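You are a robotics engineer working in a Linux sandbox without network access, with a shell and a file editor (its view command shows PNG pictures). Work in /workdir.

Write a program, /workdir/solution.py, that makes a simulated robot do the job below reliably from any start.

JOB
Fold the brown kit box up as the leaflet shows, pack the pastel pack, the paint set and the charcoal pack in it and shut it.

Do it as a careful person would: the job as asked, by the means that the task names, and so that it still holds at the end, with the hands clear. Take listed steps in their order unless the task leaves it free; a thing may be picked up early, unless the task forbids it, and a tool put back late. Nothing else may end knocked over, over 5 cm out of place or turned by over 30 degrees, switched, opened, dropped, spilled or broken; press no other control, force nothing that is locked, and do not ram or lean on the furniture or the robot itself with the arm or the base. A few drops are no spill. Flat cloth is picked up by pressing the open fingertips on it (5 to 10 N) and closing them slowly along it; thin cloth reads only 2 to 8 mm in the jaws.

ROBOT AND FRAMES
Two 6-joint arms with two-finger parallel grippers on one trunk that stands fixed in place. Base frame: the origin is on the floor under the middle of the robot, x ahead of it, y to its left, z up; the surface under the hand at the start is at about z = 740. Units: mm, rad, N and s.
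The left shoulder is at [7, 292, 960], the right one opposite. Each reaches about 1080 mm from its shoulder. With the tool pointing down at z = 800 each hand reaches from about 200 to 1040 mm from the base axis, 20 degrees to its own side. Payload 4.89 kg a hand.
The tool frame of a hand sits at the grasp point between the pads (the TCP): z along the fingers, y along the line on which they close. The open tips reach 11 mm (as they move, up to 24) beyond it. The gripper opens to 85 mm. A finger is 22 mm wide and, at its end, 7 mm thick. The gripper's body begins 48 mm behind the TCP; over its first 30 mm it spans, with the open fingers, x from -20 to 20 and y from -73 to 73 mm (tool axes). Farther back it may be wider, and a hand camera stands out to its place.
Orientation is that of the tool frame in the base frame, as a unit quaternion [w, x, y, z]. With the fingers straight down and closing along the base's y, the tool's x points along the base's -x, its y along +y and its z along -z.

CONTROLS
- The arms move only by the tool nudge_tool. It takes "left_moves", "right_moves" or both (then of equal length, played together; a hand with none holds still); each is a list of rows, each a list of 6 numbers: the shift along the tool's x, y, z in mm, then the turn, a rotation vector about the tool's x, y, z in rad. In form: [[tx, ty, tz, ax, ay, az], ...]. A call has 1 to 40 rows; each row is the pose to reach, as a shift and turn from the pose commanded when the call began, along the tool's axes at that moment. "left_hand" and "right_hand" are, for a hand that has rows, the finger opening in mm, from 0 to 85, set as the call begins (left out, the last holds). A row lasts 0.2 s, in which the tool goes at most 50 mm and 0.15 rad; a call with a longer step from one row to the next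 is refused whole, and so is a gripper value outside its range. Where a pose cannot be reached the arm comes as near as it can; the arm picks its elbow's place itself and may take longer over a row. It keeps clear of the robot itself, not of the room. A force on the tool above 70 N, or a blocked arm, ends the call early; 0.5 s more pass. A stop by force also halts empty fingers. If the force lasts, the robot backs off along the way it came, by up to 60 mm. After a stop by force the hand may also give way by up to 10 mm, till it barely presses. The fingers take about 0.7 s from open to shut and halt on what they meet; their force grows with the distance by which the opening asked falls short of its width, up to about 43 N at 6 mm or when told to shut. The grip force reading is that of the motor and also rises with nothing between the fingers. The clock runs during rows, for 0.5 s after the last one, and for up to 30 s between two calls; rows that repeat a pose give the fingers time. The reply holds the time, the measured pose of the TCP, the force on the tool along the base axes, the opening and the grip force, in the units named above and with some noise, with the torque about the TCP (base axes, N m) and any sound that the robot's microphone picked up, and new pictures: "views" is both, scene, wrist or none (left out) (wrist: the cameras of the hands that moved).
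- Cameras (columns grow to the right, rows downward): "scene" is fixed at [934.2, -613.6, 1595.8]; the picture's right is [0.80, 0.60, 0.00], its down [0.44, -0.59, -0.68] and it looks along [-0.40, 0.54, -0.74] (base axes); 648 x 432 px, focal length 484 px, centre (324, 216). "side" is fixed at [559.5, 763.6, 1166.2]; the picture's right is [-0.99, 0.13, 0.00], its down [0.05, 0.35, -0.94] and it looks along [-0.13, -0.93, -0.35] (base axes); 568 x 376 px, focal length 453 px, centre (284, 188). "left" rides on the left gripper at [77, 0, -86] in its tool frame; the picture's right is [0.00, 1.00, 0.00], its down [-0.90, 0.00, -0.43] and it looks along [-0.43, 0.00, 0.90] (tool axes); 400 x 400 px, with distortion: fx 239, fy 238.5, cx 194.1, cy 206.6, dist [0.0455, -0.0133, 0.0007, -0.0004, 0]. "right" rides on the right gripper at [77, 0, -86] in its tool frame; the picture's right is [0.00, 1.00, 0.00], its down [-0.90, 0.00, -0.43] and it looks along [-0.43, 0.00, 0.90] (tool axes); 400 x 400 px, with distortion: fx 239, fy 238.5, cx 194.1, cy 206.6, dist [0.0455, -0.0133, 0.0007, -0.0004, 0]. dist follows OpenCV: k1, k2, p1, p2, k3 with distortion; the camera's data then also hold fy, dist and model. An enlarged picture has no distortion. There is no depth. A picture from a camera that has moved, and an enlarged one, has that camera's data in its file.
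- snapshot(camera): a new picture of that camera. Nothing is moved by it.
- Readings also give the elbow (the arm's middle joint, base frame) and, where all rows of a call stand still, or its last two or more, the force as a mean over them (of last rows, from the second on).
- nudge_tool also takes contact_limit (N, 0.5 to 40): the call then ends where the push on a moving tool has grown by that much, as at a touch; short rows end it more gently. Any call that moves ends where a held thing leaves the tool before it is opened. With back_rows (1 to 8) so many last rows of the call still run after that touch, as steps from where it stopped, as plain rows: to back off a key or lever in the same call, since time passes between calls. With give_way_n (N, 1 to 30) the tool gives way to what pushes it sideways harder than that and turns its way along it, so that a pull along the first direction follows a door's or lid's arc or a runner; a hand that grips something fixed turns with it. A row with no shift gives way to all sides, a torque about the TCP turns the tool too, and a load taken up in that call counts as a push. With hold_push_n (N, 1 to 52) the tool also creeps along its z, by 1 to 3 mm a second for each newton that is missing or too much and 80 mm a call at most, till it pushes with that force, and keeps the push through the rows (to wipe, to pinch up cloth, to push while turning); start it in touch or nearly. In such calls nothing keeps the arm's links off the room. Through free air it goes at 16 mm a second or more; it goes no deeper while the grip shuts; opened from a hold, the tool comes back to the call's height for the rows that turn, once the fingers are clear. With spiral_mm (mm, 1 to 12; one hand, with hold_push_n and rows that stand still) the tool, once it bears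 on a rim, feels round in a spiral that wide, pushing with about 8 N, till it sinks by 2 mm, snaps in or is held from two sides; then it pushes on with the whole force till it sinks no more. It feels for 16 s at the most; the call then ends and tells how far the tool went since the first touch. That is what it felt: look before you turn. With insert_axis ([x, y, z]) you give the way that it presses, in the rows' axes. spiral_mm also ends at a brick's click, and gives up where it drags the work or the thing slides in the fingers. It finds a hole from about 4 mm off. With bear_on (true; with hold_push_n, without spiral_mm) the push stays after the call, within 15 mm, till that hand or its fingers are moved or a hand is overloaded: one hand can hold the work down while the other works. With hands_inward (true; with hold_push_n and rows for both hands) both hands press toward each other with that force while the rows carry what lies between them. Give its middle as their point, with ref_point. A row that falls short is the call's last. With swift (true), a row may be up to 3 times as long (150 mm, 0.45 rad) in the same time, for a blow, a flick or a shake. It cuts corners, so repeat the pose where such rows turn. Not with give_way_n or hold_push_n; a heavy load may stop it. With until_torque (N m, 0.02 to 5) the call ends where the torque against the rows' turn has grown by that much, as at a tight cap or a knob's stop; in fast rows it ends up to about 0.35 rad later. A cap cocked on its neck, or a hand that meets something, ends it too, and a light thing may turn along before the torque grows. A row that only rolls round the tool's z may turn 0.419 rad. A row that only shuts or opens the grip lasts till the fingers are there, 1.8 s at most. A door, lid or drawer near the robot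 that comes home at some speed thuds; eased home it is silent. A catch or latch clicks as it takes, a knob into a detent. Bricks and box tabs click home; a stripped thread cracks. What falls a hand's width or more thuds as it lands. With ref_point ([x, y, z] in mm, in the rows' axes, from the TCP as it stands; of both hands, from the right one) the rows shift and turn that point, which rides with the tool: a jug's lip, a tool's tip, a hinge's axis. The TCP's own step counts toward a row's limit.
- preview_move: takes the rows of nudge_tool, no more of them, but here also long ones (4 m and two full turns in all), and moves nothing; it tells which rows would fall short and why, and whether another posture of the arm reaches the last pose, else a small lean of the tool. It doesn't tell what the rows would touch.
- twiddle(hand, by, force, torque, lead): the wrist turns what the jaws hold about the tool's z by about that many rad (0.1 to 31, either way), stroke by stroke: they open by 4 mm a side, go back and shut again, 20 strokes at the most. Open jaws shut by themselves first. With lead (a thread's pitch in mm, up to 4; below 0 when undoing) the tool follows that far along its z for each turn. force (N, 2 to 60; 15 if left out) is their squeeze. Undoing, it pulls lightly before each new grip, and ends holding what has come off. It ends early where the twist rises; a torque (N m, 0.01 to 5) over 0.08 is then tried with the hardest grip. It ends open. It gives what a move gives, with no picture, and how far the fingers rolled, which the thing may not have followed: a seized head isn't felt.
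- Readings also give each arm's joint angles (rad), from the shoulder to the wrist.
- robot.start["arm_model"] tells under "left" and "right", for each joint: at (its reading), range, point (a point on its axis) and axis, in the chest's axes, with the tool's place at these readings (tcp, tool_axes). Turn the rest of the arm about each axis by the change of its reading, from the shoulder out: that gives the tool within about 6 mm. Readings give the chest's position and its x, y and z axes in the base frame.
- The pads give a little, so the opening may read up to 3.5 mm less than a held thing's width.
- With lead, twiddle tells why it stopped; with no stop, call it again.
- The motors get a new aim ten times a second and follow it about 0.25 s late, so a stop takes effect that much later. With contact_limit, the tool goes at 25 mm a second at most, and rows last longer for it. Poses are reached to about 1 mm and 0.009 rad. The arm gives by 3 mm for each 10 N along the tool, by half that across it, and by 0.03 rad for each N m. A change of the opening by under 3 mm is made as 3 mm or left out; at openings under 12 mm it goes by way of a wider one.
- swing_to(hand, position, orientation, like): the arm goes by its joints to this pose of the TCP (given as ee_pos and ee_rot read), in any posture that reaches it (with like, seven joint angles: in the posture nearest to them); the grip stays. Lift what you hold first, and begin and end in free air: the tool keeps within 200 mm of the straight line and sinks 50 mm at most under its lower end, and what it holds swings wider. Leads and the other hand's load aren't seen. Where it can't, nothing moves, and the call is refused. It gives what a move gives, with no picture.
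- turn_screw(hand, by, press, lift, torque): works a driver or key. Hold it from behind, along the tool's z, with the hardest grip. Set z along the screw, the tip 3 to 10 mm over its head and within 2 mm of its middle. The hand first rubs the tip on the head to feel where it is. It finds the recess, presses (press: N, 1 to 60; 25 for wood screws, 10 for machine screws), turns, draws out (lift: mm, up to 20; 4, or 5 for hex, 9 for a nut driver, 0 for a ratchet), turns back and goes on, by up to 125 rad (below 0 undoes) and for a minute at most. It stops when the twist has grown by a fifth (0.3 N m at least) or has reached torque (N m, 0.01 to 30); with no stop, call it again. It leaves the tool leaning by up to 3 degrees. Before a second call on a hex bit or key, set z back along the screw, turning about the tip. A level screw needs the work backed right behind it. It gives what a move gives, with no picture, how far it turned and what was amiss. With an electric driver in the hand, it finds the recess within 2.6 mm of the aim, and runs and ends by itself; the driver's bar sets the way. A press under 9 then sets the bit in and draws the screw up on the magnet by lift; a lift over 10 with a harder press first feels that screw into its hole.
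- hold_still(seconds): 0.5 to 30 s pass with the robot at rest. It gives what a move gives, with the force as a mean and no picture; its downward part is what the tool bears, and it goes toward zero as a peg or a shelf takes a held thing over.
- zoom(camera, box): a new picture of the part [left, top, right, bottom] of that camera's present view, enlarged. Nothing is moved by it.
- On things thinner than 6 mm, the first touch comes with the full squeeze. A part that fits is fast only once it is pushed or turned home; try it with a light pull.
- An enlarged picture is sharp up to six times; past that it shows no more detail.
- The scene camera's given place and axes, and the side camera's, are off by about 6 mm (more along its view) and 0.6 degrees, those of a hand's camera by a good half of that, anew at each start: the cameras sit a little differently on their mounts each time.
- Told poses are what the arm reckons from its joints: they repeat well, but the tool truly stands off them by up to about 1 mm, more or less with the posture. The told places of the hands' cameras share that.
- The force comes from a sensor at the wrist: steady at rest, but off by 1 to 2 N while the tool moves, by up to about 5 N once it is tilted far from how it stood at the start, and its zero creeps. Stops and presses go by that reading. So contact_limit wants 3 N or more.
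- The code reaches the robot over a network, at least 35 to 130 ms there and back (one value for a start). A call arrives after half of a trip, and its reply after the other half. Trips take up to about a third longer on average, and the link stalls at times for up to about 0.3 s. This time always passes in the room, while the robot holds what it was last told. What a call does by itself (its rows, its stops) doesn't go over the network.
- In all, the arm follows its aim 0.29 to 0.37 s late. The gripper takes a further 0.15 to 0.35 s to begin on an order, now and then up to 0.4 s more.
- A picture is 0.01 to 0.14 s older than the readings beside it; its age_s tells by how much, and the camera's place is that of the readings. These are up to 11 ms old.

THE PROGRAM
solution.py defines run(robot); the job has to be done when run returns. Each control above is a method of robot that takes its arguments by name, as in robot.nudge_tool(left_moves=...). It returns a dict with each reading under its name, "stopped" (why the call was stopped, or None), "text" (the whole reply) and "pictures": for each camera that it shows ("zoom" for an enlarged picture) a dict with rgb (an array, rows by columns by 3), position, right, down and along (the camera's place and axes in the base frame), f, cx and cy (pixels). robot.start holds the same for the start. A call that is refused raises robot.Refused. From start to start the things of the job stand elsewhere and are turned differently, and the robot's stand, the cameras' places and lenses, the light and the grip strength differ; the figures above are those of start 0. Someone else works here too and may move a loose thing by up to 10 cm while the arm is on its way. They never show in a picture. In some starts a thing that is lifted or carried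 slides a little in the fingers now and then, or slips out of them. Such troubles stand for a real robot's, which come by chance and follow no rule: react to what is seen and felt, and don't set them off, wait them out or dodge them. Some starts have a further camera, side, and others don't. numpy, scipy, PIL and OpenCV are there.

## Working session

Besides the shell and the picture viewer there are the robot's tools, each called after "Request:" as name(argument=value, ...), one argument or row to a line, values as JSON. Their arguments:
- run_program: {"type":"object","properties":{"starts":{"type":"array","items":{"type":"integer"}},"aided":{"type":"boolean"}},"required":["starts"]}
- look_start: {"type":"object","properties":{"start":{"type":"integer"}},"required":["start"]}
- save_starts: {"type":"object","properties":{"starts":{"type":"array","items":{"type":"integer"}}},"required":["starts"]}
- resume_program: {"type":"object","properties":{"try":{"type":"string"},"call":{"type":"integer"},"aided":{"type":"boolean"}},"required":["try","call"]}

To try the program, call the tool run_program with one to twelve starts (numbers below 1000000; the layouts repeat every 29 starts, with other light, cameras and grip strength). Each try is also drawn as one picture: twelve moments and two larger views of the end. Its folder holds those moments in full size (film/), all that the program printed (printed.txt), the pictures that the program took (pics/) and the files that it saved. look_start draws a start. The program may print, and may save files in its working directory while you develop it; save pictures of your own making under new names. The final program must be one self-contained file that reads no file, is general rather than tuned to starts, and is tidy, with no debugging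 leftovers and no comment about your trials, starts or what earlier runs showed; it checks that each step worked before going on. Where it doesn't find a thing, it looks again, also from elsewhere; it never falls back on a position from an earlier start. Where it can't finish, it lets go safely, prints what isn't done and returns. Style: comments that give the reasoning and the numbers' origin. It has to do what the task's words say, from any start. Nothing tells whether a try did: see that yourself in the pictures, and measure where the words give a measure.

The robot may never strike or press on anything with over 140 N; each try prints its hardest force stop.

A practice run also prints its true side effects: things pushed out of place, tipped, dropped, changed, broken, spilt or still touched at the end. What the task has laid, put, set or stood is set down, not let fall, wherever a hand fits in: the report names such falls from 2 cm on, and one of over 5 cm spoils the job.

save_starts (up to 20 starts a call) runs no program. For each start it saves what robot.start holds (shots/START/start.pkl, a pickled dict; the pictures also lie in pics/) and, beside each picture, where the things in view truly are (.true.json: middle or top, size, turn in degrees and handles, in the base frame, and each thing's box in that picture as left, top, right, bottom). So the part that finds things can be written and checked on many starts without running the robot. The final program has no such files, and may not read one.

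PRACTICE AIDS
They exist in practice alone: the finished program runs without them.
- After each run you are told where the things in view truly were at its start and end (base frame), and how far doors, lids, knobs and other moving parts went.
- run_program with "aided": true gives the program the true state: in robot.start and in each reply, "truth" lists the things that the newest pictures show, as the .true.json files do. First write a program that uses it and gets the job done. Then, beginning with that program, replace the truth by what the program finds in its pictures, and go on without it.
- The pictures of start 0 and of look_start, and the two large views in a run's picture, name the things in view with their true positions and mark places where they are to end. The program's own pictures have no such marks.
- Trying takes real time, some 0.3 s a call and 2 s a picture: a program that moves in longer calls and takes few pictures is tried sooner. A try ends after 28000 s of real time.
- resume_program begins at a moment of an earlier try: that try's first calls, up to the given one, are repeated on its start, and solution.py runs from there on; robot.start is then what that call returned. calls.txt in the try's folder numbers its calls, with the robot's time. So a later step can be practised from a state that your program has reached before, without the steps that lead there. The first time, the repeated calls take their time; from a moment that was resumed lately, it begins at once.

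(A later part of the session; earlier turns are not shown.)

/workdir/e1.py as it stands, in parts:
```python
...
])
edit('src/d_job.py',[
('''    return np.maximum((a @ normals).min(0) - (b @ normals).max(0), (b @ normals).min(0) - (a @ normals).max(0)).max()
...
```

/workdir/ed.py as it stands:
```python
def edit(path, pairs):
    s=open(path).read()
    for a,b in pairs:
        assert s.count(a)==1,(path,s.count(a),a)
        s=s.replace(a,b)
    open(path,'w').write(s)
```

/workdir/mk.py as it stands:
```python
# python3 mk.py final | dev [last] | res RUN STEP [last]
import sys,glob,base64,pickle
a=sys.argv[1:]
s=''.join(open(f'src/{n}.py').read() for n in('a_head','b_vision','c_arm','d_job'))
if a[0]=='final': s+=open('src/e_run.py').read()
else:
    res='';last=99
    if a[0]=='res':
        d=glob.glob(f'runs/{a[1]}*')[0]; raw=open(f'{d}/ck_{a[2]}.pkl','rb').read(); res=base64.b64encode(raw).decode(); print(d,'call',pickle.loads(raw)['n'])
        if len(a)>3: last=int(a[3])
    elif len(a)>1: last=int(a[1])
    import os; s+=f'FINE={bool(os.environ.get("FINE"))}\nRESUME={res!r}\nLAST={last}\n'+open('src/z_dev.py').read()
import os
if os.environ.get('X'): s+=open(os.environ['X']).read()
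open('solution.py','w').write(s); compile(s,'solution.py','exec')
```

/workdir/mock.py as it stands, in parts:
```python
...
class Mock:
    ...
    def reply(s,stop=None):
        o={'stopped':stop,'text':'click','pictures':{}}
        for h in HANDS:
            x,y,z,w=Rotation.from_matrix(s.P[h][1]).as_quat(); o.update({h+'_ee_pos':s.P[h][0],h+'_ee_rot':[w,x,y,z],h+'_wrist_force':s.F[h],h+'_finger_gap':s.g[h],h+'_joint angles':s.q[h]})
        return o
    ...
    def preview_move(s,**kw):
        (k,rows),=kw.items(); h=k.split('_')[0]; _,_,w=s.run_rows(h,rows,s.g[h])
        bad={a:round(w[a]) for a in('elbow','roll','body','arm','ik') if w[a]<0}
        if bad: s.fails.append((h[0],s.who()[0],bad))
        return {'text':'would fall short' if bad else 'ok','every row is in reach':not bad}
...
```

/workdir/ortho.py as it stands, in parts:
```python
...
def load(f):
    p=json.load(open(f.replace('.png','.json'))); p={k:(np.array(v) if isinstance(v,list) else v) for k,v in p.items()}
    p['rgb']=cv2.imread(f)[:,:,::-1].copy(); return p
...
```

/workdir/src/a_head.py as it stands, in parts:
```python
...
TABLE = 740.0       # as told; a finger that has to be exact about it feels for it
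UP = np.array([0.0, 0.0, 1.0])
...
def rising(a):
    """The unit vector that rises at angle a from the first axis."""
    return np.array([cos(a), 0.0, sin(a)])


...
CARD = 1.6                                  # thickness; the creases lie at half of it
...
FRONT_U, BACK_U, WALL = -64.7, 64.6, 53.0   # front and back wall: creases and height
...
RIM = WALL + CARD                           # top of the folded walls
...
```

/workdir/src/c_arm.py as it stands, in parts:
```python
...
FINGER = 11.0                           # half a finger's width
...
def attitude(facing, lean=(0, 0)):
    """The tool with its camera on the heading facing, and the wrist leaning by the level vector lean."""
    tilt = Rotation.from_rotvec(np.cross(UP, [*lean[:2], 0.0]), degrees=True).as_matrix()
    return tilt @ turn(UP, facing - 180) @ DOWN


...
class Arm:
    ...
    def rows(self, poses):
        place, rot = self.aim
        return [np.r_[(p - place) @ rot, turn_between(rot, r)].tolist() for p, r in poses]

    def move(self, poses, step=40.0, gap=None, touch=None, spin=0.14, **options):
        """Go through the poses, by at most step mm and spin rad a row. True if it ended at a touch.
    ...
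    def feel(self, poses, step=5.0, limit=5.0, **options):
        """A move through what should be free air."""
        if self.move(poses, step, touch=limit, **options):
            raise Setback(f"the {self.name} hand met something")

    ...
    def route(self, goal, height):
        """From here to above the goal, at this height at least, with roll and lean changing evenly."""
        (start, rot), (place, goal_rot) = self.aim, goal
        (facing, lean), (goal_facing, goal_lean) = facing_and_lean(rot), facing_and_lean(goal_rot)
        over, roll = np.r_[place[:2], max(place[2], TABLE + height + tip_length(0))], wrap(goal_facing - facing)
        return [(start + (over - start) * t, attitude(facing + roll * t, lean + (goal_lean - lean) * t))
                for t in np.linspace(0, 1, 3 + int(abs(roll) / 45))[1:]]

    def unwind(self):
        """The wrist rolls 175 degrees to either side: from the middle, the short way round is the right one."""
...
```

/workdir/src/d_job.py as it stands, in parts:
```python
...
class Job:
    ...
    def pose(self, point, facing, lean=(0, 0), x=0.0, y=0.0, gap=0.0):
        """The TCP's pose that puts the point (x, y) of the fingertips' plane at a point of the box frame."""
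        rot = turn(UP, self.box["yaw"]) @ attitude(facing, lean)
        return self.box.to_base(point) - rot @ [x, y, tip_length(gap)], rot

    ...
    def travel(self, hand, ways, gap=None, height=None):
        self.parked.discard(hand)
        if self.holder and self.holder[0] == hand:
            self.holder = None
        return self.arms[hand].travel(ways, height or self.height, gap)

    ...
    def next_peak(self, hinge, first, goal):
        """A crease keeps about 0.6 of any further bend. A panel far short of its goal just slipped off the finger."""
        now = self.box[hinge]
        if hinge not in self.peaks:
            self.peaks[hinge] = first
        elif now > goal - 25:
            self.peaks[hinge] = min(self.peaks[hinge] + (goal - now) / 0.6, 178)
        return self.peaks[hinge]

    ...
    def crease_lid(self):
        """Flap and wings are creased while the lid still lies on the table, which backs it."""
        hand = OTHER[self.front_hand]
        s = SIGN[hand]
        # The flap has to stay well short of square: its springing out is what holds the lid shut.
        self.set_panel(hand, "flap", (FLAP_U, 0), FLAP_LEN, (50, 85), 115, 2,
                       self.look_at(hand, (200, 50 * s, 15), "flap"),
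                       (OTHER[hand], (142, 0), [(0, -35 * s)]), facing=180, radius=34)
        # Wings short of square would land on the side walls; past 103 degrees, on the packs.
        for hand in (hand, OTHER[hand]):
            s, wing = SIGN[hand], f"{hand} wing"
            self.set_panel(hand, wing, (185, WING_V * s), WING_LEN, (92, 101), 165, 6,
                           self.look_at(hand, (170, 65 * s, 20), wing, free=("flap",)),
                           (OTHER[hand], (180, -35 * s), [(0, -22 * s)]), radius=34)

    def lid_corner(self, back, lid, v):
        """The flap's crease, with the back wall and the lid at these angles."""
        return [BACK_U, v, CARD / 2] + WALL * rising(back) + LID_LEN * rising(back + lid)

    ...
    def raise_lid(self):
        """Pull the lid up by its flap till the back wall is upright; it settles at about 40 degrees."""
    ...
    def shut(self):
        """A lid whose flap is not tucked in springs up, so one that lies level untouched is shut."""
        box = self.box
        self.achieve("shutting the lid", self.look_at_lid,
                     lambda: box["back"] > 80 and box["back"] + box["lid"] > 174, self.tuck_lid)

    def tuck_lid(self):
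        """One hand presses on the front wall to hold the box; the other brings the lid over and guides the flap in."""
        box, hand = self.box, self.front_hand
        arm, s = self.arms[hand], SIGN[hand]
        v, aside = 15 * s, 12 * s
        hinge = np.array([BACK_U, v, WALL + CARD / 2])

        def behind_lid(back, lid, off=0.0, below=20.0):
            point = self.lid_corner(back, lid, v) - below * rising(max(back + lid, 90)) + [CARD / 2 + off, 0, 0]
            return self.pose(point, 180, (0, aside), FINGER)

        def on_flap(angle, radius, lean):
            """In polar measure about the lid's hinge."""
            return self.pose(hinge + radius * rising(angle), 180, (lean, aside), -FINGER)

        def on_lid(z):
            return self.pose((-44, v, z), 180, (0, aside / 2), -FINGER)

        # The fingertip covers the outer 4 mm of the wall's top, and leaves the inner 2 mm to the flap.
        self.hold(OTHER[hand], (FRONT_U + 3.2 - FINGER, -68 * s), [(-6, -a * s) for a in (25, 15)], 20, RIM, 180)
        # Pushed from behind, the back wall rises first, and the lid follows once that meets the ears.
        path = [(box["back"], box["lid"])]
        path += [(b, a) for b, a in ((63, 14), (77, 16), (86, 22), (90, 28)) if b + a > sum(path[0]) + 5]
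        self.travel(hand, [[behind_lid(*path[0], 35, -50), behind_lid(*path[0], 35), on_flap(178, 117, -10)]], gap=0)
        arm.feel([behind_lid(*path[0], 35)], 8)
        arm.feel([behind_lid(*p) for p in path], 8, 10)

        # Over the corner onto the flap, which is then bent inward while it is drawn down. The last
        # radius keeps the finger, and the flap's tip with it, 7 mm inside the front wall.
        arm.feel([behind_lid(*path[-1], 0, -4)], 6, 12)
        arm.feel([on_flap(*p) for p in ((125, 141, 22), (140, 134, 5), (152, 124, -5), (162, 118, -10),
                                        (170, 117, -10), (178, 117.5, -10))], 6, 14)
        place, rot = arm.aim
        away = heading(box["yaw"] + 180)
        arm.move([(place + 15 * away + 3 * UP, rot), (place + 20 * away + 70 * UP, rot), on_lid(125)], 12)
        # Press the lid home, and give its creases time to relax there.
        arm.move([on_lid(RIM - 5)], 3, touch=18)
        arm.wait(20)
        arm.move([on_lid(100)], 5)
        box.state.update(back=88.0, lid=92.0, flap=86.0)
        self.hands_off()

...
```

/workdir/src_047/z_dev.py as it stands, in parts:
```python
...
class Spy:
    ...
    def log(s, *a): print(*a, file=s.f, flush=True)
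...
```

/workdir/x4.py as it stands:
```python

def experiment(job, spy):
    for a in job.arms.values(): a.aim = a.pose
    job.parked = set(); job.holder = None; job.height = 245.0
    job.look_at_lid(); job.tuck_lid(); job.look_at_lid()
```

```bash
cd /workdir && grep -v "travel:" runs/050_start62/log.txt | cut -c1-260; echo; awk '/^STEP 10/{p=1} p' runs/049_start82/log.txt | grep -v "travel:" | cut -c1-260
```

```text
STEP 0 #407 t0 experiment
LOOK #419 t972 read_box  ag 0.95 cpu2.5 box(408,-17,16) dpos [-0.4  0.4] dyaw -0.1 fron=90/90 top=88/83 inne=92/96 back=43/43 lid=5/5 flap=57/58 lside=90/89 lfear=90/90 lbear=86/86 lwing=95/97 rside=90/89 rfear=90/90 rbear=86/86 rwing=98/97 paste d[  1.2 206.7
  #422 t982 l <genexpr>:1615<fine:1615<feel:534 tip[-72.   67.6  62.2] F[-0.4 -0.2 -0.2] g0.0   
  #423 t984 l fine:1614<hold:874<tuck_lid:1256 tip[-71.8  67.4  54.8] F[-0.2  1.5 20.7] g0.0   | paint set=424,-58,751,16,0
  #426 t992 r <genexpr>:1615<fine:1615<feel:534 tip[232.  -15.3 107. ] F[-0.2  0.4  0.3] g0.0   
  #427 t994 r <genexpr>:1615<fine:1615<feel:534 tip[196.5 -15.4 106.8] F[ 0.7  0.4 -0.2] g0.0   
  #428 t998 r <genexpr>:1615<fine:1615<feel:534 tip[127.5 -16.1 147. ] F[ 0.5  0.2 -0.5] g0.0   | left back ear=88 lid=7
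  #429 t1000 r <genexpr>:1615<fine:1615<feel:534 tip[ 82.8 -15.3 154. ] F[ 0.9  0.2 -0.2] g0.0   | lid=9
  #430 t1003 r <genexpr>:1615<fine:1615<feel:534 tip[ 48.7 -16.1 150.6] F[ 1.2 -0.  -0.7] g0.0   | left back ear=90 lid=16
  #431 t1004 r <genexpr>:1615<fine:1615<feel:534 tip[ 28.2 -16.4 144. ] F[ 1.7  1.  -0.2] g0.0   | lid=28 back wall=90
  #432 t1006 r <genexpr>:1615<fine:1615<feel:534 tip[ 17.1 -16.2 165.2] F[ 0.7 -0.1 -0.4] g0.0   | lid=26
  #433 t1008 r <genexpr>:1615<fine:1615<feel:534 tip[-27.  -17.1 173.6] F[ 1.  -0.5  0.4] g0.0   | lid flap=60 lid=24
  #434 t1010 r <genexpr>:1615<fine:1615<feel:534 tip[-49.9 -17.2 141.6] F[ 0.2 -0.1 -0.4] g0.0   | left back ear=87 back wall=38
  #435 t1012 r <genexpr>:1615<fine:1615<feel:534 tip[-56.4 -16.2 111.9] F[ 0.1  0.7 -0.1] g0.0   
  #436 t1014 r <genexpr>:1615<fine:1615<feel:534 tip[-59.2 -16.8  89. ] F[ 0.2  0.4 -0.2] g0.0   
  #437 t1016 r <genexpr>:1615<fine:1615<feel:534 tip[-62.1 -16.8  72.5] F[ 0.6  0.8 -0.1] g0.0   
  #438 t1017 r <genexpr>:1615<fine:1615<feel:534 tip[-64.3 -16.6  56.4] F[ 0.4  0.4 -0.3] g0.0   
  #439 t1018 r <genexpr>:1615<fine:1615<tuck_lid:1271 tip[-79.3 -16.5  59.4] F[ 0.8  0.7 -0.3] g0.0   
  #440 t1020 r <genexpr>:1615<fine:1615<tuck_lid:1271 tip[-84.2 -16.5 126.8] F[ 0.1  0.2 -1.1] g0.0   
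  #441 t1021 r <genexpr>:1615<fine:1615<tuck_lid:1271 tip[-55.  -16.6 125.4] F[-0.1  0.3 -0.6] g0.0   
  #442 t1027 r <genexpr>:1615<fine:1615<tuck_lid:1273 tip[-55.1 -17.1  55.2] F[-1.8 -1.1 14.7] g0.0   | paint set=424,-58,750,16,0 wall top=85 inner wall=95
  #443 t1048 r tuck_lid:1274<experiment:1639<<module>:75 tip[-54.8 -17.   55.2] F[-1.3 -1.2 14.1] g0.0   | front wall=90
  #444 t1051 r <genexpr>:1615<fine:1615<tuck_lid:1275 tip[-55.7 -16.5 100. ] F[ 0.5  0.5 -0.7] g0.0   | paint set=424,-58,751,16,0
  #445 t1053 r <genexpr>:1615<fine:1615<lift:548 tip[-55.8 -17.  245.8] F[ 0.3  0.4 -0.9] g0.0   
  #448 t1058 l <genexpr>:1615<fine:1615<lift:548 tip[-72.4  67.8 245.4] F[ 0.1 -0.7 -0.2] g0.0   | paint set=424,-58,750,16,0 lid flap=58 lid=10 front wall=90
LOOK #460 t1073 read_box  ag 0.94 cpu2.4 box(407,-17,16) dpos [-0.6  0.1] dyaw -0.0 fron=90/90 top=88/84 inne=92/95 back=39/38 lid=8/10 flap=57/58 lside=90/89 lfear=90/90 lbear=86/86 lwing=95/97 rside=90/89 rfear=90/90 rbear=86/86 rwing=98/97 paste d[  1.2 206
DONE 460 1073.4
LOOK #461 t1073 end box(407,-17,16) dpos [-0.6  0.1] dyaw -0.0 fron=90/90 top=88/84 inne=92/95 back=39/38 lid=8/10 flap=57/58 lside=90/89 lfear=90/90 lbear=86/86 lwing=95/97 rside=90/89 rfear=90/90 rbear=86/86 rwing=98/97 paste d[  1.2 206.7] 34 paint d[ -77.1

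STEP 10 #524 t1000 shutting the lid
LOOK #534 t1012 read_box  ag 0.94 cpu2.5 box(437,-36,30) dpos [-1.2 -0.4] dyaw 0.3 fron=90/90 top=88/83 inne=92/96 back=42/43 lid=7/6 flap=48/50 lside=90/89 lfear=90/90 lbear=86/86 lwing=95/97 rside=90/89 rfear=90/90 rbear=87/86 rwing=97/97 paste d[ 2.7 -5.7] 
  #537 t1022 l feel:534<hold:873<tuck_lid:1256 tip[-72.5  68.1  63. ] F[ 1.7 -1.3  0.7] g0.0   
  #538 t1024 l hold:874<tuck_lid:1256<shut:1234 tip[-72.3  68.   54.9] F[ 2.8  3.7 19.8] g0.0   | paint set=462,-72,751,31,0
  #541 t1032 r feel:534<tuck_lid:1261<shut:1234 tip[230.9 -16.  108. ] F[-0.3  0.6  1.4] g0.0   
  #542 t1042 r feel:534<tuck_lid:1262<shut:1234 tip[ 29.  -15.4 143.9] F[-0.4  1.5  2.2] g0.0   | box=438,-37,741,-60,0 paint set=462,-73,751,31,0 charcoal pack=439,-34,750,31,0 lid=28 back wall=90
  #543 t1043 r feel:534<tuck_lid:1266<shut:1234 tip[ 16.9 -15.9 164.5] F[-1.   1.1  2. ] g0.0   | left back ear=90
  #544 t1051 r feel:534<tuck_lid:1267<shut:1234 tip[-63.6 -15.7  56.1] F[-1.   1.1  3.6] g0.0   | paint set=462,-73,750,31,0 lid flap=100 lid=78
  #545 t1054 r tuck_lid:1271<shut:1234<<module>:75 tip[-55.  -15.5 124.4] F[-0.5  0.7  0.6] g0.0   | paint set=462,-73,751,31,0 lid flap=95
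  #546 t1059 r tuck_lid:1273<shut:1234<<module>:75 tip[-53.8 -15.6  55.2] F[-2.5  0.2 17. ] g0.0   | paint set=462,-73,750,31,0 lid flap=86 lid=92 wall top=85
  #547 t1080 r tuck_lid:1274<shut:1234<<module>:75 tip[-53.8 -15.9  55.2] F[-1.5  0.6 16.6] g0.0   | paint set=462,-73,750,32,0
  #548 t1083 r tuck_lid:1275<shut:1234<<module>:75 tip[-54.7 -15.6 100. ] F[-0.2  0.2  1.4] g0.0   | paint set=462,-73,751,32,0
LOOK #564 t1105 read_box  ag 0.70 cpu2.7 box(437,-37,30) dpos [-1.2 -0.1] dyaw 0.3 fron=90/90 top=88/85 inne=92/96 back=98/88 lid=81/92 flap=86/86 lside=90/89 lfear=90/90 lbear=86/90 lwing=95/96 rside=90/89 rfear=90/90 rbear=87/90 rwing=97/96 paste d[ 2.7 -4.7
DONE 564 1105.3
LOOK #565 t1105 end box(437,-37,30) dpos [-1.2 -0.1] dyaw 0.3 fron=90/90 top=88/85 inne=92/96 back=98/88 lid=81/92 flap=86/86 lside=90/89 lfear=90/90 lbear=86/90 lwing=95/96 rside=90/89 rfear=90/90 rbear=87/90 rwing=97/96 paste d[ 2.7 -4.7] 0 charc d[-3.4  5.5
```

```bash
cd /workdir && python3 - <<'E'
from ed import edit
edit('src/d_job.py',[
('''        hinge = np.array([BACK_U, v, WALL + CARD / 2])

''','''
'''),
('''        def on_flap(angle, radius, lean):
            """In polar measure about the lid's hinge."""
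            return self.pose(hinge + radius * rising(angle), 180, (lean, aside), -FINGER)
''','''        def on_flap(lid, flap, lean):
            """The tip's rear edge half way along the flap."""
            point = self.lid_corner(90, lid, v) + 24 * rising(90 + lid + flap)
            return self.pose(point, 180, (lean, aside), -FINGER)
'''),
('''behind_lid(*path[0], 35), on_flap(178, 117, -10)]], gap=0)''','''behind_lid(*path[0], 35), on_flap(77, 106, -10)]], gap=0)'''),
('''        # Over the corner onto the flap, which is then bent inward while it is drawn down. The last
        # radius keeps the finger, and the flap's tip with it, 7 mm inside the front wall.
        arm.feel([behind_lid(*path[-1], 0, -4)], 6, 12)
        arm.feel([on_flap(*p) for p in ((125, 141, 22), (140, 134, 5), (152, 124, -5), (162, 118, -10),
                                        (170, 117, -10), (178, 117.5, -10))], 6, 14)
''','''        # Over the corner onto the flap. Only the flap's spring against the rubber keeps the lid from
        # slipping back, so it is bent past its rest angle from the first. Past 100 degrees its tip
        # clears the front wall, which it meets when the lid is at 68.
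        bent = min(box["flap"] + 10, 100)
        arm.feel([behind_lid(*path[-1], 0, -4)], 6, 12)
        arm.feel([on_flap(*p) for p in ((27, bent, 22), (38, bent / 2 + 53, 5), (50, 101, -5), (61, 106, -10),
                                        (69, 107, -10), (77, 106, -10))], 6, 14)
'''),
('''        """A crease keeps about 0.6 of any further bend. A panel far short of its goal just slipped off the finger."""
''','''        """A crease keeps about 0.6 of any further bend.

        A large shortfall rather means that the panel slipped off the finger or clung to it, and a
        crease bent too far stays weak, so the peak grows by small steps only.
        """
'''),
('''            self.peaks[hinge] = min(self.peaks[hinge] + (goal - now) / 0.6, 178)
''','''            self.peaks[hinge] = min(self.peaks[hinge] + min((goal - now) / 0.6, 8), 178)
'''),
('''FLAP_LEN, (50, 85), 115, 2,''','''FLAP_LEN, (50, 75), 115, 2,'''),
])
E
FINE=1 X=x4.py python3 mk.py res 049_start62 9 10
```

```text
runs/049_start62 call 407
```

Request:
resume_program(
  try="048_start62",
  call=498,
  aided=true,
)

```text
start 62: the program ran to its end; ended at 1078 s after 54 calls; force stops 0; side effects: none; picture: runs/051_start62/film.png
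truly, at the start (base frame, mm): brown kit box middle [440.0, -7.0, 741.0], turned -74.0 degrees; pastel pack middle [399.0, 232.0, 749.0], turned -130.0 degrees; brown kit box inside top [441.0, -7.0, 742.0], turned -74.0 degrees; paint set middle [346.0, -289.0, 748.0], turned 87.0 degrees; charcoal pack middle [477.0, -244.0, 748.0], turned 141.0 degrees; brown kit box left lid wing middle [586.0, 143.0, 741.0], turned to 0.0 degrees (shut 90.0, open 0.0); brown kit box lid flap middle [692.0, 67.0, 741.0], turned to -0.0 degrees (shut 90.0, open 0.0); brown kit box lid middle [612.0, 43.0, 741.0], turned to -0.0 degrees (shut 90.0, open 0.0); brown kit box left back ear middle [495.0, 126.0, 741.0], turned to 0.0 degrees (shut 90.0, open 0.0); brown kit box right back ear middle [559.0, -89.0, 741.0], turned to 0.0 degrees (shut 90.0, open 0.0); brown kit box right side middle [472.0, -115.0, 741.0], turned to -0.0 degrees (shut 90.0, open 0.0); leaflet middle [860.0, -44.0, 873.0], turned -82.0 degrees; brown kit box back wall middle [528.0, 19.0, 741.0], turned to -0.0 degrees (shut 90.0, open 0.0); brown kit box right lid wing middle [644.0, -54.0, 741.0], turned to 0.0 degrees (shut 90.0, open 0.0); brown kit box right front ear middle [384.0, -141.0, 741.0], turned to -0.0 degrees (shut 90.0, open 0.0); brown kit box left side middle [408.0, 101.0, 741.0], turned to -0.0 degrees (shut 90.0, open 0.0)
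truly, at the end (base frame, mm): brown kit box middle [408.0, -17.0, 741.0], turned -74.0 degrees; pastel pack middle [397.0, 27.0, 751.0], turned 16.0 degrees; paint set middle [424.0, -57.0, 750.0], turned 16.0 degrees; charcoal pack middle [411.0, -14.0, 750.0], turned 16.0 degrees; brown kit box right side middle [432.0, -100.0, 768.0], turned to 89.3 degrees (shut 90.0, open 0.0); brown kit box right lid wing middle [432.0, -93.0, 774.0], turned to 96.7 degrees (shut 90.0, open 0.0); brown kit box left lid wing middle [388.0, 61.0, 774.0], turned to 96.3 degrees (shut 90.0, open 0.0); brown kit box left side middle [384.0, 66.0, 768.0], turned to 89.3 degrees (shut 90.0, open 0.0); brown kit box left back ear middle [452.0, 56.0, 768.0], turned to 89.5 degrees (shut 90.0, open 0.0); brown kit box right back ear middle [484.0, -56.0, 768.0], turned to 89.5 degrees (shut 90.0, open 0.0); brown kit box wall top middle [348.0, -34.0, 794.0], turned to 87.4 degrees (shut 90.0, open 0.0); brown kit box lid middle [413.0, -15.0, 794.0], turned to 92.5 degrees (shut 90.0, open 0.0); brown kit box back wall middle [471.0, 1.0, 768.0], turned to 87.8 degrees (shut 90.0, open 0.0); brown kit box lid flap middle [353.0, -32.0, 771.0], turned to 86.1 degrees (shut 90.0, open 0.0); brown kit box inner wall middle [350.0, -33.0, 768.0], turned to 93.1 degrees (shut 90.0, open 0.0); brown kit box front wall middle [346.0, -34.0, 768.0], turned to 89.5 degrees (shut 90.0, open 0.0)
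truly, parts that move: brown kit box left lid wing turns from 90 (shut) to 0 (open) degrees: 0 at the start, 0 to 96.9 on the way, 96.3 at the end; brown kit box lid flap turns from 90 (shut) to 0 (open) degrees: -0 at the start, -0 to 101.5 on the way, 86.1 at the end; brown kit box lid turns from 90 (shut) to 0 (open) degrees: -0 at the start, -0 to 92.5 on the way, 92.5 at the end; brown kit box left back ear turns from 90 (shut) to 0 (open) degrees: 0 at the start, 0 to 90 on the way, 89.5 at the end; brown kit box right back ear turns from 90 (shut) to 0 (open) degrees: 0 at the start, 0 to 90 on the way, 89.5 at the end; brown kit box right side turns from 90 (shut) to 0 (open) degrees: -0 at the start, -0 to 89.3 on the way, 89.3 at the end; brown kit box back wall turns from 90 (shut) to 0 (open) degrees: -0 at the start, -0 to 90.5 on the way, 87.8 at the end; brown kit box right lid wing turns from 90 (shut) to 0 (open) degrees: 0 at the start, 0 to 97.3 on the way, 96.7 at the end
done 460 1074.9
```

```bash
cd /workdir && grep -v "travel:" runs/051_start62/log.txt | sed 's/<genexpr>:[0-9]*<fine:[0-9]*<//' | cut -c1-200 | sed -n 9,26p; tail -1 runs/051_start62/log.txt | cut -c1-200
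```

```text
  #430 t1003 r feel:534 tip[ 48.9 -14.4 150.7] F[ 1.5 -0.3 -0.3] g0.0   | left back ear=90 lid=16 right back ear=90 back wall=90
  #431 t1004 r feel:534 tip[ 28.7 -14.  143.3] F[1.3 0.3 0.1] g0.0   | lid=28
  #432 t1006 r feel:534 tip[ 17.1 -14.  164.8] F[ 1.2 -0.1 -0.7] g0.0   | lid=27
  #433 t1008 r feel:534 tip[-24.9 -14.7 165.3] F[ 0.5 -0.9  0.6] g0.0   | lid=30
  #434 t1011 r feel:534 tip[-41.6 -14.  136.5] F[ 0.3 -0.2  1.5] g0.0   | lid flap=88 lid=41
  #435 t1014 r feel:534 tip[-51.2 -13.1 109.4] F[0.2 0.6 1. ] g0.0   | lid flap=93 lid=59 back wall=84
  #436 t1016 r feel:534 tip[-58.1 -13.1  87.3] F[-0.7  0.1  1. ] g0.0   | lid flap=99 lid=67 back wall=85
  #437 t1017 r feel:534 tip[-61.8 -13.4  70.9] F[-0.5  1.   0.3] g0.0   | lid flap=100 lid=73
  #438 t1018 r feel:534 tip[-63.2 -13.6  55.9] F[-0.8 -0.6  2.6] g0.0   | lid flap=102 lid=79 back wall=87
  #439 t1020 r tuck_lid:1277 tip[-78.8 -13.1  58. ] F[ 0.4  0.3 -0.5] g0.0   | lid flap=96 lid=78
  #440 t1021 r tuck_lid:1277 tip[-83.7 -13.5 124.9] F[ 0.1  0.3 -0.6] g0.0   | lid=76
  #441 t1023 r tuck_lid:1277 tip[-54.5 -13.3 124.5] F[ 0.  -0.2 -0.6] g0.0   | lid=74
  #442 t1029 r tuck_lid:1279 tip[-54.3 -13.3  55.2] F[-2.6 -1.5 16.8] g0.0   | paint set=424,-58,750,16,0 lid flap=86 lid=92 wall top=87 back wall=88 inner wall=94 front wall=90
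  #443 t1049 r tuck_lid:1280<experiment:1645<<module>:75 tip[-54.  -13.1  55.2] F[-1.7 -1.5 16.8] g0.0   | paint set=424,-57,750,16,0
  #444 t1052 r tuck_lid:1281 tip[-55.2 -13.6  99.8] F[ 0.2 -0.1 -0.8] g0.0   | paint set=424,-57,751,16,0
  #445 t1054 r lift:548 tip[-55.  -13.5 245. ] F[ 0.1 -0.2 -0.5] g0.0   | paint set=424,-58,751,16,0
  #448 t1059 l lift:548 tip[-72.   67.9 245.8] F[-0.7  0.1  0.1] g0.0   | pastel pack=397,27,751,16,0 paint set=424,-57,750,16,0 front wall=90
LOOK #460 t1075 read_box  ag 0.82 cpu2.7 box(410,-16,16) dpos [1.6 1.3] dyaw 0.2 fron=90/90 top=88/87 inne=92/93 back=100/88 lid=78/92 flap=86/86 lside=90/89 lfear=90 lbear=86/90 lwing=95/96 rside=90/
LOOK #461 t1075 end box(410,-16,16) dpos [1.6 1.3] dyaw 0.2 fron=90/90 top=88/87 inne=92/93 back=100/88 lid=78/92 flap=86/86 lside=90/89 lfear=90 lbear=86/90 lwing=95/96 rside=90/89 rfear=90 rbear=86/
```

```bash
cd /workdir && python3 - <<'E'
from ed import edit
edit('src/d_job.py',[
('''        arm.move([(place + 15 * away + 3 * UP, rot), (place + 20 * away + 70 * UP, rot), on_lid(125)], 12)
        # Press the lid home, and give its creases time to relax there.
        arm.move([on_lid(RIM - 5)], 3, touch=18)
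''','''        # Half shut, the lid creeps open, so the finger hurries round onto it (its corner is 90 mm up),
        # presses it home and gives its creases time to relax there.
        arm.move([(place + 15 * away + 3 * UP, rot), *[(place + 20 * away + 52 * UP, rot)] * 2, on_lid(108)], 20)
        arm.move([on_lid(z) for z in (63, 60, 57, 54, 51, 48)], 5, touch=18)
''')])
E
cat > x5.py <<'E'

def experiment(job, spy):
    for a in job.arms.values(): a.aim = a.pose
    job.parked = set(); job.holder = None; job.peaks['flap'] = 122
    job.crease_lid(); job.raise_lid(); job.shut()
E
X=x5.py python3 mk.py res 049_start62 7 10
```

```text
runs/049_start62 call 265
```

Request:
resume_program(
  try="049_start62",
  call=287,
  aided=true,
)

```text
start 62: the program ran to its end; ended at 928 s after 160 calls; force stops 0; side effects: none; picture: runs/052_start62/film.png
truly, at the start (base frame, mm): brown kit box middle [440.0, -7.0, 741.0], turned -74.0 degrees; pastel pack middle [399.0, 232.0, 749.0], turned -130.0 degrees; brown kit box inside top [441.0, -7.0, 742.0], turned -74.0 degrees; paint set middle [346.0, -289.0, 748.0], turned 87.0 degrees; charcoal pack middle [477.0, -244.0, 748.0], turned 141.0 degrees; brown kit box left lid wing middle [586.0, 143.0, 741.0], turned to 0.0 degrees (shut 90.0, open 0.0); brown kit box lid flap middle [692.0, 67.0, 741.0], turned to -0.0 degrees (shut 90.0, open 0.0); brown kit box lid middle [612.0, 43.0, 741.0], turned to -0.0 degrees (shut 90.0, open 0.0); brown kit box left back ear middle [495.0, 126.0, 741.0], turned to 0.0 degrees (shut 90.0, open 0.0); brown kit box right back ear middle [559.0, -89.0, 741.0], turned to 0.0 degrees (shut 90.0, open 0.0); brown kit box right side middle [472.0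, -115.0, 741.0], turned to -0.0 degrees (shut 90.0, open 0.0); leaflet middle [860.0, -44.0, 873.0], turned -82.0 degrees; brown kit box back wall middle [528.0, 19.0, 741.0], turned to -0.0 degrees (shut 90.0, open 0.0); brown kit box right lid wing middle [644.0, -54.0, 741.0], turned to 0.0 degrees (shut 90.0, open 0.0); brown kit box right front ear middle [384.0, -141.0, 741.0], turned to -0.0 degrees (shut 90.0, open 0.0); brown kit box left side middle [408.0, 101.0, 741.0], turned to -0.0 degrees (shut 90.0, open 0.0)
truly, at the end (base frame, mm): brown kit box middle [410.0, -19.0, 741.0], turned -74.0 degrees; pastel pack middle [399.0, 232.0, 749.0], turned -130.0 degrees; brown kit box inside top [411.0, -19.0, 742.0], turned -74.0 degrees; paint set middle [346.0, -289.0, 748.0], turned 87.0 degrees; charcoal pack middle [477.0, -244.0, 748.0], turned 141.0 degrees; brown kit box right lid wing middle [435.0, -96.0, 774.0], turned to 95.6 degrees (shut 90.0, open 0.0); brown kit box right side middle [434.0, -102.0, 768.0], turned to 89.3 degrees (shut 90.0, open 0.0); brown kit box left lid wing middle [390.0, 58.0, 774.0], turned to 96.3 degrees (shut 90.0, open 0.0); brown kit box left side middle [386.0, 64.0, 768.0], turned to 89.3 degrees (shut 90.0, open 0.0); brown kit box left back ear middle [454.0, 54.0, 768.0], turned to 89.5 degrees (shut 90.0, open 0.0); brown kit box right front ear middle [366.0, -91.0, 768.0], turned to 89.6 degrees (shut 90.0, open 0.0); brown kit box right back ear middle [486.0, -58.0, 768.0], turned to 89.5 degrees (shut 90.0, open 0.0); brown kit box wall top middle [350.0, -37.0, 794.0], turned to 87.2 degrees (shut 90.0, open 0.0); brown kit box left front ear middle [334.0, 18.0, 768.0], turned to 89.6 degrees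 (shut 90.0, open 0.0); brown kit box lid middle [415.0, -18.0, 794.0], turned to 92.4 degrees (shut 90.0, open 0.0); brown kit box back wall middle [473.0, -1.0, 768.0], turned to 87.8 degrees (shut 90.0, open 0.0)
truly, parts that move: brown kit box left lid wing turns from 90 (shut) to 0 (open) degrees: 0 at the start, 0 to 164.4 on the way, 96.3 at the end; brown kit box lid flap turns from 90 (shut) to 0 (open) degrees: -0 at the start, -0 to 129.2 on the way, 86.2 at the end; brown kit box lid turns from 90 (shut) to 0 (open) degrees: -0 at the start, -0 to 92.4 on the way, 92.4 at the end; brown kit box left back ear turns from 90 (shut) to 0 (open) degrees: 0 at the start, -9.5 to 147 on the way, 89.5 at the end; brown kit box right back ear turns from 90 (shut) to 0 (open) degrees: 0 at the start, -11.8 to 144.1 on the way, 89.5 at the end; brown kit box right side turns from 90 (shut) to 0 (open) degrees: -0 at the start, -0 to 143.5 on the way, 89.3 at the end; brown kit box back wall turns from 90 (shut) to 0 (open) degrees: -0 at the start, -0 to 90.5 on the way, 87.8 at the end; brown kit box right lid wing turns from 90 (shut) to 0 (open) degrees: 0 at the start, 0 to 163.2 on the way, 95.6 at the end
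done 424 924.6
```

```bash
cd /workdir && grep -v "travel:" runs/052_start62/log.txt | grep "flap=\|SETB\|tuck" | grep -v "^LOOK" | cut -c1-200; tail -1 runs/052_start62/log.txt | cut -c1-200
```

```text
  #279 t595 l fold:937<act:980<set_panel:983 tip[229.2  -0.8  28.3] F[ 0.9 -0.6 -0.3] g0.0   | lid flap=129
  #281 t601 l fold:940<act:980<set_panel:983 tip[282.2  -0.5  35.4] F[-0.3 -0.4  0.1] g0.0   | lid flap=73
  #360 t757 l grip:538<act:1220<raise_lid:1233 tip[239.4  35.   22.5] F[-2.  -0.9  1. ] g1.9   | lid flap=90
  #361 t766 l act:1224<raise_lid:1233<experiment:1646 tip[ 79.8  35.6 190.3] F[ 0.   0.5 -0.1] g1.9   | box=409,-19,741,-73,0 inside=0,0,0,-73,0 lid=12 back wall=72 right back ear=88 lid flap=41
  #362 t769 l act:1224<raise_lid:1233<experiment:1646 tip[ 16.2  35.4 188.5] F[ 1.1  1.1 -1.2] g1.9   | box=410,-19,741,-73,0 lid=16 right back ear=90 lid flap=19
  #364 t792 l act:1226<raise_lid:1233<experiment:1646 tip[169.1  35.5 151.6] F[1.3 1.3 1.1] g1.9   | box=409,-19,741,-74,0 inside=0,0,0,-74,0 lid=8 right back ear=86 lid flap=65
  #365 t794 l grip:538<let_go:1147<act:1227 tip[166.7  35.7 156.5] F[-1.4  0.5 -1.8] g60.5   | box=410,-19,741,-74,0 lid=4 lid flap=53
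  #397 t845 l feel:534<hold:873<tuck_lid:1260 tip[-72.4  68.2  62.7] F[-0.4  0.2  0.3] g0.0   
  #398 t847 l hold:874<tuck_lid:1260<shut:1238 tip[-71.3  68.2  55. ] F[-2.4  2.4 20.1] g0.0   | front wall=90
  #401 t855 r feel:534<tuck_lid:1265<shut:1238 tip[232.2 -16.  106.7] F[0.5 0.2 0.7] g0.0   
  #402 t864 r feel:534<tuck_lid:1266<shut:1238 tip[ 29.  -16.2 143.7] F[ 1.3 -0.2 -0.1] g0.0   | lid=28 back wall=90
  #403 t866 r feel:534<tuck_lid:1272<shut:1238 tip[ 17.5 -16.  165. ] F[ 0.9 -1.  -0.1] g0.0   | lid=27 left back ear=90
  #404 t873 r feel:534<tuck_lid:1273<shut:1238 tip[-63.5 -16.6  55.7] F[-0.9 -0.1  2.8] g0.0   | lid=83 right lid wing=96 lid flap=101 left lid wing=96
  #405 t875 r tuck_lid:1279<shut:1238<experiment:1646 tip[-55.1 -16.1 107.8] F[ 0.1  0.3 -0.7] g0.0   | lid flap=94
  #406 t879 r tuck_lid:1280<shut:1238<experiment:1646 tip[-54.8 -16.5  55.7] F[ 0.7 -0.1  1.6] g0.0 STOP in row 14 (right hand): the force on the tool changed by as much as was asked; the  | lid=92 li
  #407 t899 r tuck_lid:1281<shut:1238<experiment:1646 tip[-55.1 -16.5  55.8] F[ 0.2 -0.2  1.5] g0.0   | box=410,-20,741,-74,0
  #408 t902 r tuck_lid:1282<shut:1238<experiment:1646 tip[-54.9 -15.1  99.9] F[ 0.5 -0.  -0.2] g0.0   
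LOOK #425 t925 end box(414,-18,16) dpos [3.6 1.4] dyaw 0.3 fron=90/90 top=88/87 inne=92/93 back=102/88 lid=75/92 flap=86/86 lside=90/89 lfear=90/90 lbear=86/90 lwing=96/96 rside=90/89 rfear=90/90 rbea
```

```bash
cd /workdir && python3 - <<'E'
from ed import edit
edit('src/d_job.py',[('''for z in (63, 60, 57, 54, 51, 48)], 5, touch=18)''','''for z in (63, 60, 57, 54, 52, 50)], 5, touch=25)''')])
E
cat > x6.py <<'E'

def experiment(job, spy):
    for a in job.arms.values(): a.aim = a.pose
    job.parked = set(); job.holder = None; job.height = 245
    arm = job.arms['right']
    def ok(x, y, f, lean):
        rot = attitude(f, lean); g = (np.array([x, y, TABLE + 8.]) - rot @ [0, 0, 14], rot)
        way = [(g[0] + 70 * UP, rot), g]
        t = spy.r.preview_move(right_moves=arm.rows(arm.route(way[0], 125) + way))['text']
        if 'fall short' not in t: return '.'
        return 'B' if "robot's body" in t else 'J' if 'joint' in t else 'A' if 'arm would meet' in t else '?'
    job.travel('right', [[(np.array([450., -330, 1000]), attitude(180))]], gap=70); arm.unwind()
    spy.log(arm.reply['right_joint angles'])
    for f, lean in ((90, (0, 0)), (-90, (0, 0)), (180, (0, 0)), (0, (0, 0)), (-90, (15, 0)), (-90, (30, 0))):
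        spy.log('facing', f, 'lean', lean, '  y = -500..-100')
        for x in (230, 260, 290, 320, 350):
            spy.log(x, ' '.join(ok(x, y, f, lean) for y in (-500, -450, -400, -350, -300, -250, -200, -100)))
E
X=x6.py python3 mk.py res 049_start62 9 10; cat arms.py | head -40
```

```text
runs/049_start62 call 407
from kin import *
M=pickle.load(open('shots/2/start.pkl','rb'))['arm_model']
def caps(h,q,g=0):
    t,R,P,A=fk(M[h],q); x,y,z=R.T
    c=t-z*242                       # wrist centre
    w2=P[5]; w1=P[4]; n=(w1-w2)/np.linalg.norm(w1-w2); a5=(c-w2)/np.linalg.norm(c-w2)
    el=P[3]; el=el-n*((el-w1)@n); sh=np.array([60,420*(1 if h=='left' else -1),960.])
    return {'fore':(el,w1,42),'w1':(w1-n*15,w2-n*15*0,42),'w1b':(w1-n*60,w1+n*15,42),'w2':(w2-a5*15,c,42),'w3':(c-z*15,t-z*110,42),
            'kn':(t-z*70+y*(50+g*.12),t-z*70-y*(50+g*.12),18),'kn2':(t-z*25+y*(16+g/2),t-z*25-y*(16+g/2),14),'fing':(t+z*12,t-z*90,13+g/4),'cam':(t-z*110+x*30,t+x*80-z*100,22),'box':(t-z*92-x*40,t-z*115-x*40,20),
            'upper':(sh-n*138,el-n*131,56)}
def sd(a,b,c,d):
    s=np.linspace(0,1,25)[:,None]; P=a+(b-a)*s; u=d-c; t=np.clip((P-c)@u/(u@u),0,1)[:,None]; return np.linalg.norm(P-c-t*u,axis=1).min()
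def clear(qL,qR,gL=0,gR=0):
    L,R=caps('left',qL,gL),caps('right',qR,gR)
    return min((round(sd(a[0],a[1],b[0],b[1])-a[2]-b[2]),i,j) for i,a in L.items() for j,b in R.items())
def solve(h,p,R):
    # start from a posture whose roll is near the wanted one
    m=M[h]; best=None
    for roll in (-2,0,2):
        q0=np.array(m['at'],float); q0[6]=roll; q,e=ik(m,p,R,q0); q[6]=(q[6]+np.pi)%(2*np.pi)-np.pi
        if e<1 and abs(q[5]-1.57)<1.4: return q,e
        if best is None or e<best[1]: best=(q,e)
    return best
if __name__=='__main__':
    import re
    for o in pickle.load(open('runs/032_start2/prev.pkl','rb')):
        k=re.search(r'\(row (\d+): ([^;]*); short by ([\d.]+)',o['text'])
        if k and 'other arm' in k.group(2):
            i=int(k.group(1))-1; print(i,k.group(3),[clear(o['qL'],solve('right',*o['P'][j])[0]) for j in (max(i-1,0),i)])
        elif not k: print('free',min(clear(o['qL'],solve('right',*P)[0]) for P in o['P'][::4]))
```

Request:
resume_program(
  try="049_start62",
  call=474,
  aided=true,
)

```text
start 62: the program ran to its end; ended at 949 s after 243 calls; force stops 0; side effects: none; picture: runs/053_start62/film.png
truly, at the start (base frame, mm): brown kit box middle [440.0, -7.0, 741.0], turned -74.0 degrees; pastel pack middle [399.0, 232.0, 749.0], turned -130.0 degrees; brown kit box inside top [441.0, -7.0, 742.0], turned -74.0 degrees; paint set middle [346.0, -289.0, 748.0], turned 87.0 degrees; charcoal pack middle [477.0, -244.0, 748.0], turned 141.0 degrees; brown kit box left lid wing middle [586.0, 143.0, 741.0], turned to 0.0 degrees (shut 90.0, open 0.0); brown kit box lid flap middle [692.0, 67.0, 741.0], turned to -0.0 degrees (shut 90.0, open 0.0); brown kit box lid middle [612.0, 43.0, 741.0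], turned to -0.0 degrees (shut 90.0, open 0.0); brown kit box left back ear middle [495.0, 126.0, 741.0], turned to 0.0 degrees (shut 90.0, open 0.0); brown kit box right back ear middle [559.0, -89.0, 741.0], turned to 0.0 degrees (shut 90.0, open 0.0); brown kit box right side middle [472.0, -115.0, 741.0], turned to -0.0 degrees (shut 90.0, open 0.0); leaflet middle [860.0, -44.0, 873.0], turned -82.0 degrees; brown kit box back wall middle [528.0, 19.0, 741.0], turned to -0.0 degrees (shut 90.0, open 0.0); brown kit box right lid wing middle [644.0, -54.0, 741.0], turned to 0.0 degrees (shut 90.0, open 0.0); brown kit box right front ear middle [384.0, -141.0, 741.0], turned to -0.0 degrees (shut 90.0, open 0.0); brown kit box left side middle [408.0, 101.0, 741.0], turned to -0.0 degrees (shut 90.0, open 0.0)
truly, at the end (base frame, mm): brown kit box middle [409.0, -19.0, 741.0], turned -73.0 degrees; pastel pack middle [399.0, 25.0, 751.0], turned 17.0 degrees; brown kit box inside top [410.0, -18.0, 742.0], turned -73.0 degrees; paint set middle [309.0, -377.0, 748.0], turned 86.0 degrees; charcoal pack middle [477.0, -244.0, 748.0], turned 141.0 degrees; brown kit box left lid wing middle [513.0, 96.0, 838.0], turned to 96.5 degrees (shut 90.0, open 0.0); brown kit box right side middle [433.0, -102.0, 768.0], turned to 89.0 degrees (shut 90.0, open 0.0); brown kit box right lid wing middle [558.0, -58.0, 838.0], turned to 97.7 degrees (shut 90.0, open 0.0); brown kit box right front ear middle [365.0, -91.0, 768.0], turned to 89.6 degrees (shut 90.0, open 0.0); brown kit box lid flap middle [581.0, 32.0, 889.0], turned to 58.5 degrees (shut 90.0, open 0.0); brown kit box left side middle [384.0, 64.0, 768.0], turned to 89.1 degrees (shut 90.0, open 0.0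); brown kit box right back ear middle [487.0, -56.0, 768.0], turned to 86.3 degrees (shut 90.0, open 0.0); brown kit box left back ear middle [454.0, 55.0, 768.0], turned to 86.4 degrees (shut 90.0, open 0.0); brown kit box lid middle [548.0, 22.0, 822.0], turned to 4.3 degrees (shut 90.0, open 0.0); brown kit box wall top middle [349.0, -37.0, 794.0], turned to 82.8 degrees (shut 90.0, open 0.0); brown kit box inner wall middle [352.0, -36.0, 768.0], turned to 96.4 degrees (shut 90.0, open 0.0)
truly, parts that move: brown kit box left lid wing turns from 90 (shut) to 0 (open) degrees: 0 at the start, 0 to 163.1 on the way, 96.5 at the end; brown kit box lid flap turns from 90 (shut) to 0 (open) degrees: -0 at the start, -0 to 149.4 on the way, 58.5 at the end; brown kit box lid turns from 90 (shut) to 0 (open) degrees: -0 at the start, -0 to 15.9 on the way, 4.3 at the end; brown kit box left back ear turns from 90 (shut) to 0 (open) degrees: 0 at the start, 0 to 86.4 on the way, 86.4 at the end; brown kit box right back ear turns from 90 (shut) to 0 (open) degrees: 0 at the start, 0 to 90 on the way, 86.3 at the end; brown kit box right side turns from 90 (shut) to 0 (open) degrees: -0 at the start, -0 to 89.1 on the way, 89 at the end; brown kit box back wall turns from 90 (shut) to 0 (open) degrees: -0 at the start, -0 to 90.5 on the way, 43.1 at the end; brown kit box right lid wing turns from 90 (shut) to 0 (open) degrees: 0 at the start, 0 to 164.5 on the way, 97.7 at the end
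done 409 932.8
```

```bash
cd /workdir && cut -c1-160 runs/053_start62/log.txt
```

```text
STEP 0 #407 t0 experiment
  #409 t933 r travel:583<travel:657<experiment:1653 tip[ -49.  -310.2  243.7] F[ 0.5 -0.   0.4] g70.1   
[-0.113, -0.215, 0.0, 2.131, 1.913, 1.573, -0.113]
facing 90 lean (0, 0)   y = -500..-100
230 B B B B B B B .
260 B B B B B B . .
290 B B B B B . . .
320 B B B B . . . .
350 . . . . . . . .
facing -90 lean (0, 0)   y = -500..-100
230 B B B B B B B .
260 B B B B B B . .
290 B B B B B . . .
320 B B B B . . . .
350 . . . . . . . .
facing 180 lean (0, 0)   y = -500..-100
230 B B B B B B . .
260 B B B B B B . .
290 B B B B B . . .
320 B B B B . . . .
350 . . . . . . . .
facing 0 lean (0, 0)   y = -500..-100
230 B B B B B J J J
260 B B B B B J J J
290 B B B B B J J J
320 B B B B J J J J
350 . . . . J J J J
facing -90 lean (15, 0)   y = -500..-100
230 B B B B B . . .
260 . B B . . . . .
290 . . . . . . . .
320 . . . . . . . .
350 . . . . . . . .
facing -90 lean (30, 0)   y = -500..-100
230 . . . . . . . .
260 . . . . . . . .
290 . . . . . . . .
320 . . . . . . . .
350 . . . . . . . .
DONE 409 932.8
LOOK #410 t933 end box(408,-18,17) dpos [-0.6  0.6] dyaw -0.4 fron=90/90 top=88/83 inne=92/96 back=43/43 lid=4/4 flap=58/58 lside=90/89 lfear=90 lbear=86/86 lwi
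```

```bash
cd /workdir && python3 - <<'E'
import pickle,numpy as np
for n in (0,2,7,20):
    S=pickle.load(open(f'shots/{n}/start.pkl','rb')); m=S['arm_model']['right']
    if n==0: print([k for k in S]); print(m)
    print(S['chest position'], np.round(m['point'][:3],0).tolist())
E
grep -n "nudge\|snap" runs/048_start82/calls.txt | sed -n 150,175p | cut -d: -f2 | tr '\n' ';'; ls runs/048_start82/pics/*.png | sed 's/.*\///' | sed -n 27,50p | tr '\n' ' '
```

```text
['stopped', 'text', 'time', 'left_ee_pos', 'left_ee_rot', 'left_wrist_force', 'left_wrist_torque', 'left_finger_gap', 'left_grip_force', 'left_joint angles', 'left_elbow', 'right_ee_pos', 'right_ee_rot', 'right_wrist_force', 'right_wrist_torque', 'right_finger_gap', 'right_grip_force', 'right_joint angles', 'right_elbow', 'chest position', 'chest axes', 'pictures', 'arm_model']
{'at': [-0.37682, 0.13544, 0.0, 1.59296, 1.72788, 1.5708, -0.37682], 'range': [[-2.96706, 2.96706], [-1.65806, 1.95477], [0.0, 0.0], [0.03491, 2.86234], [-1.15192, 4.76475], [-2.96706, 2.96706], [-3.05433, 3.05433]], 'point': [[60.0, -420.0, 0.0], [110.8, -291.7, 0.0], [110.8, -291.7, 0.0], [116.0, -434.6, 421.1], [475.9, -577.1, 359.6], [522.7, -459.0, 359.6], [615.6, -495.8, 259.5]], 'axis': [[0.0, 0.0, 1.0], [0.368, 0.9298, 0.0], [0.0, 0.0, 0.0], [0.368, 0.9298, 0.0], [-0.368, -0.9298, 0.0], [-0.9298, 0.368, 0.0005], [-0.0004, 0.0003, -1.0]], 'slides': [False, False, False, False, False, False, False], 'tcp': [615.6, -495.7, 117.5], 'tool_axes': [[-1.0, 0.0, 0.0004], [0.0, 1.0, 0.0003], [-0.0004, 0.0003, -1.0]]}
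[0.1, 0.0, 960.1] [[60.0, -420.0, 0.0], [111.0, -292.0, 0.0], [111.0, -292.0, 0.0]]
[0.1, -0.1, 960.0] [[60.0, -420.0, 0.0], [118.0, -295.0, 0.0], [118.0, -295.0, 0.0]]
[0.1, -0.0, 960.2] [[60.0, -420.0, 0.0], [112.0, -292.0, 0.0], [112.0, -292.0, 0.0]]
[-0.0, 0.1, 959.9] [[60.0, -420.0, 0.0], [63.0, -282.0, 0.0], [63.0, -282.0, 0.0]]
218 433.7 s nudge_tool;219 433.7 s snapshot;221 436.7 s nudge_tool;223 439.9 s nudge_tool;224 439.9 s snapshot;226 443.1 s nudge_tool;228 447.0 s nudge_tool;229 449.9 s nudge_tool;230 452.2 s nudge_tool;232 455.3 s nudge_tool;233 455.4 s snapshot;236 459.9 s nudge_tool;239 466.8 s nudge_tool;240 467.7 s nudge_tool;241 469.6 s nudge_tool;242 472.4 s nudge_tool;245 477.8 s nudge_tool;247 480.8 s nudge_tool;248 482.7 s nudge_tool;250 486.0 s nudge_tool;252 489.0 s nudge_tool;253 489.0 s snapshot;255 492.1 s nudge_tool;257 495.3 s nudge_tool;258 495.3 s snapshot;260 498.5 s nudge_tool;174_left.png 185_left.png 203_right.png 234_right.png 255_left.png 260_right.png 270_right.png 291_left.png 296_right.png 306_right.png 335_right.png 356_left.png 361_right.png 370_right.png 397_right.png 448_right.png 454_right.png 466_right.png 473_left.png 488_left.png 498_left.png 517_left.png 527_right.png 544_right.png 
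```

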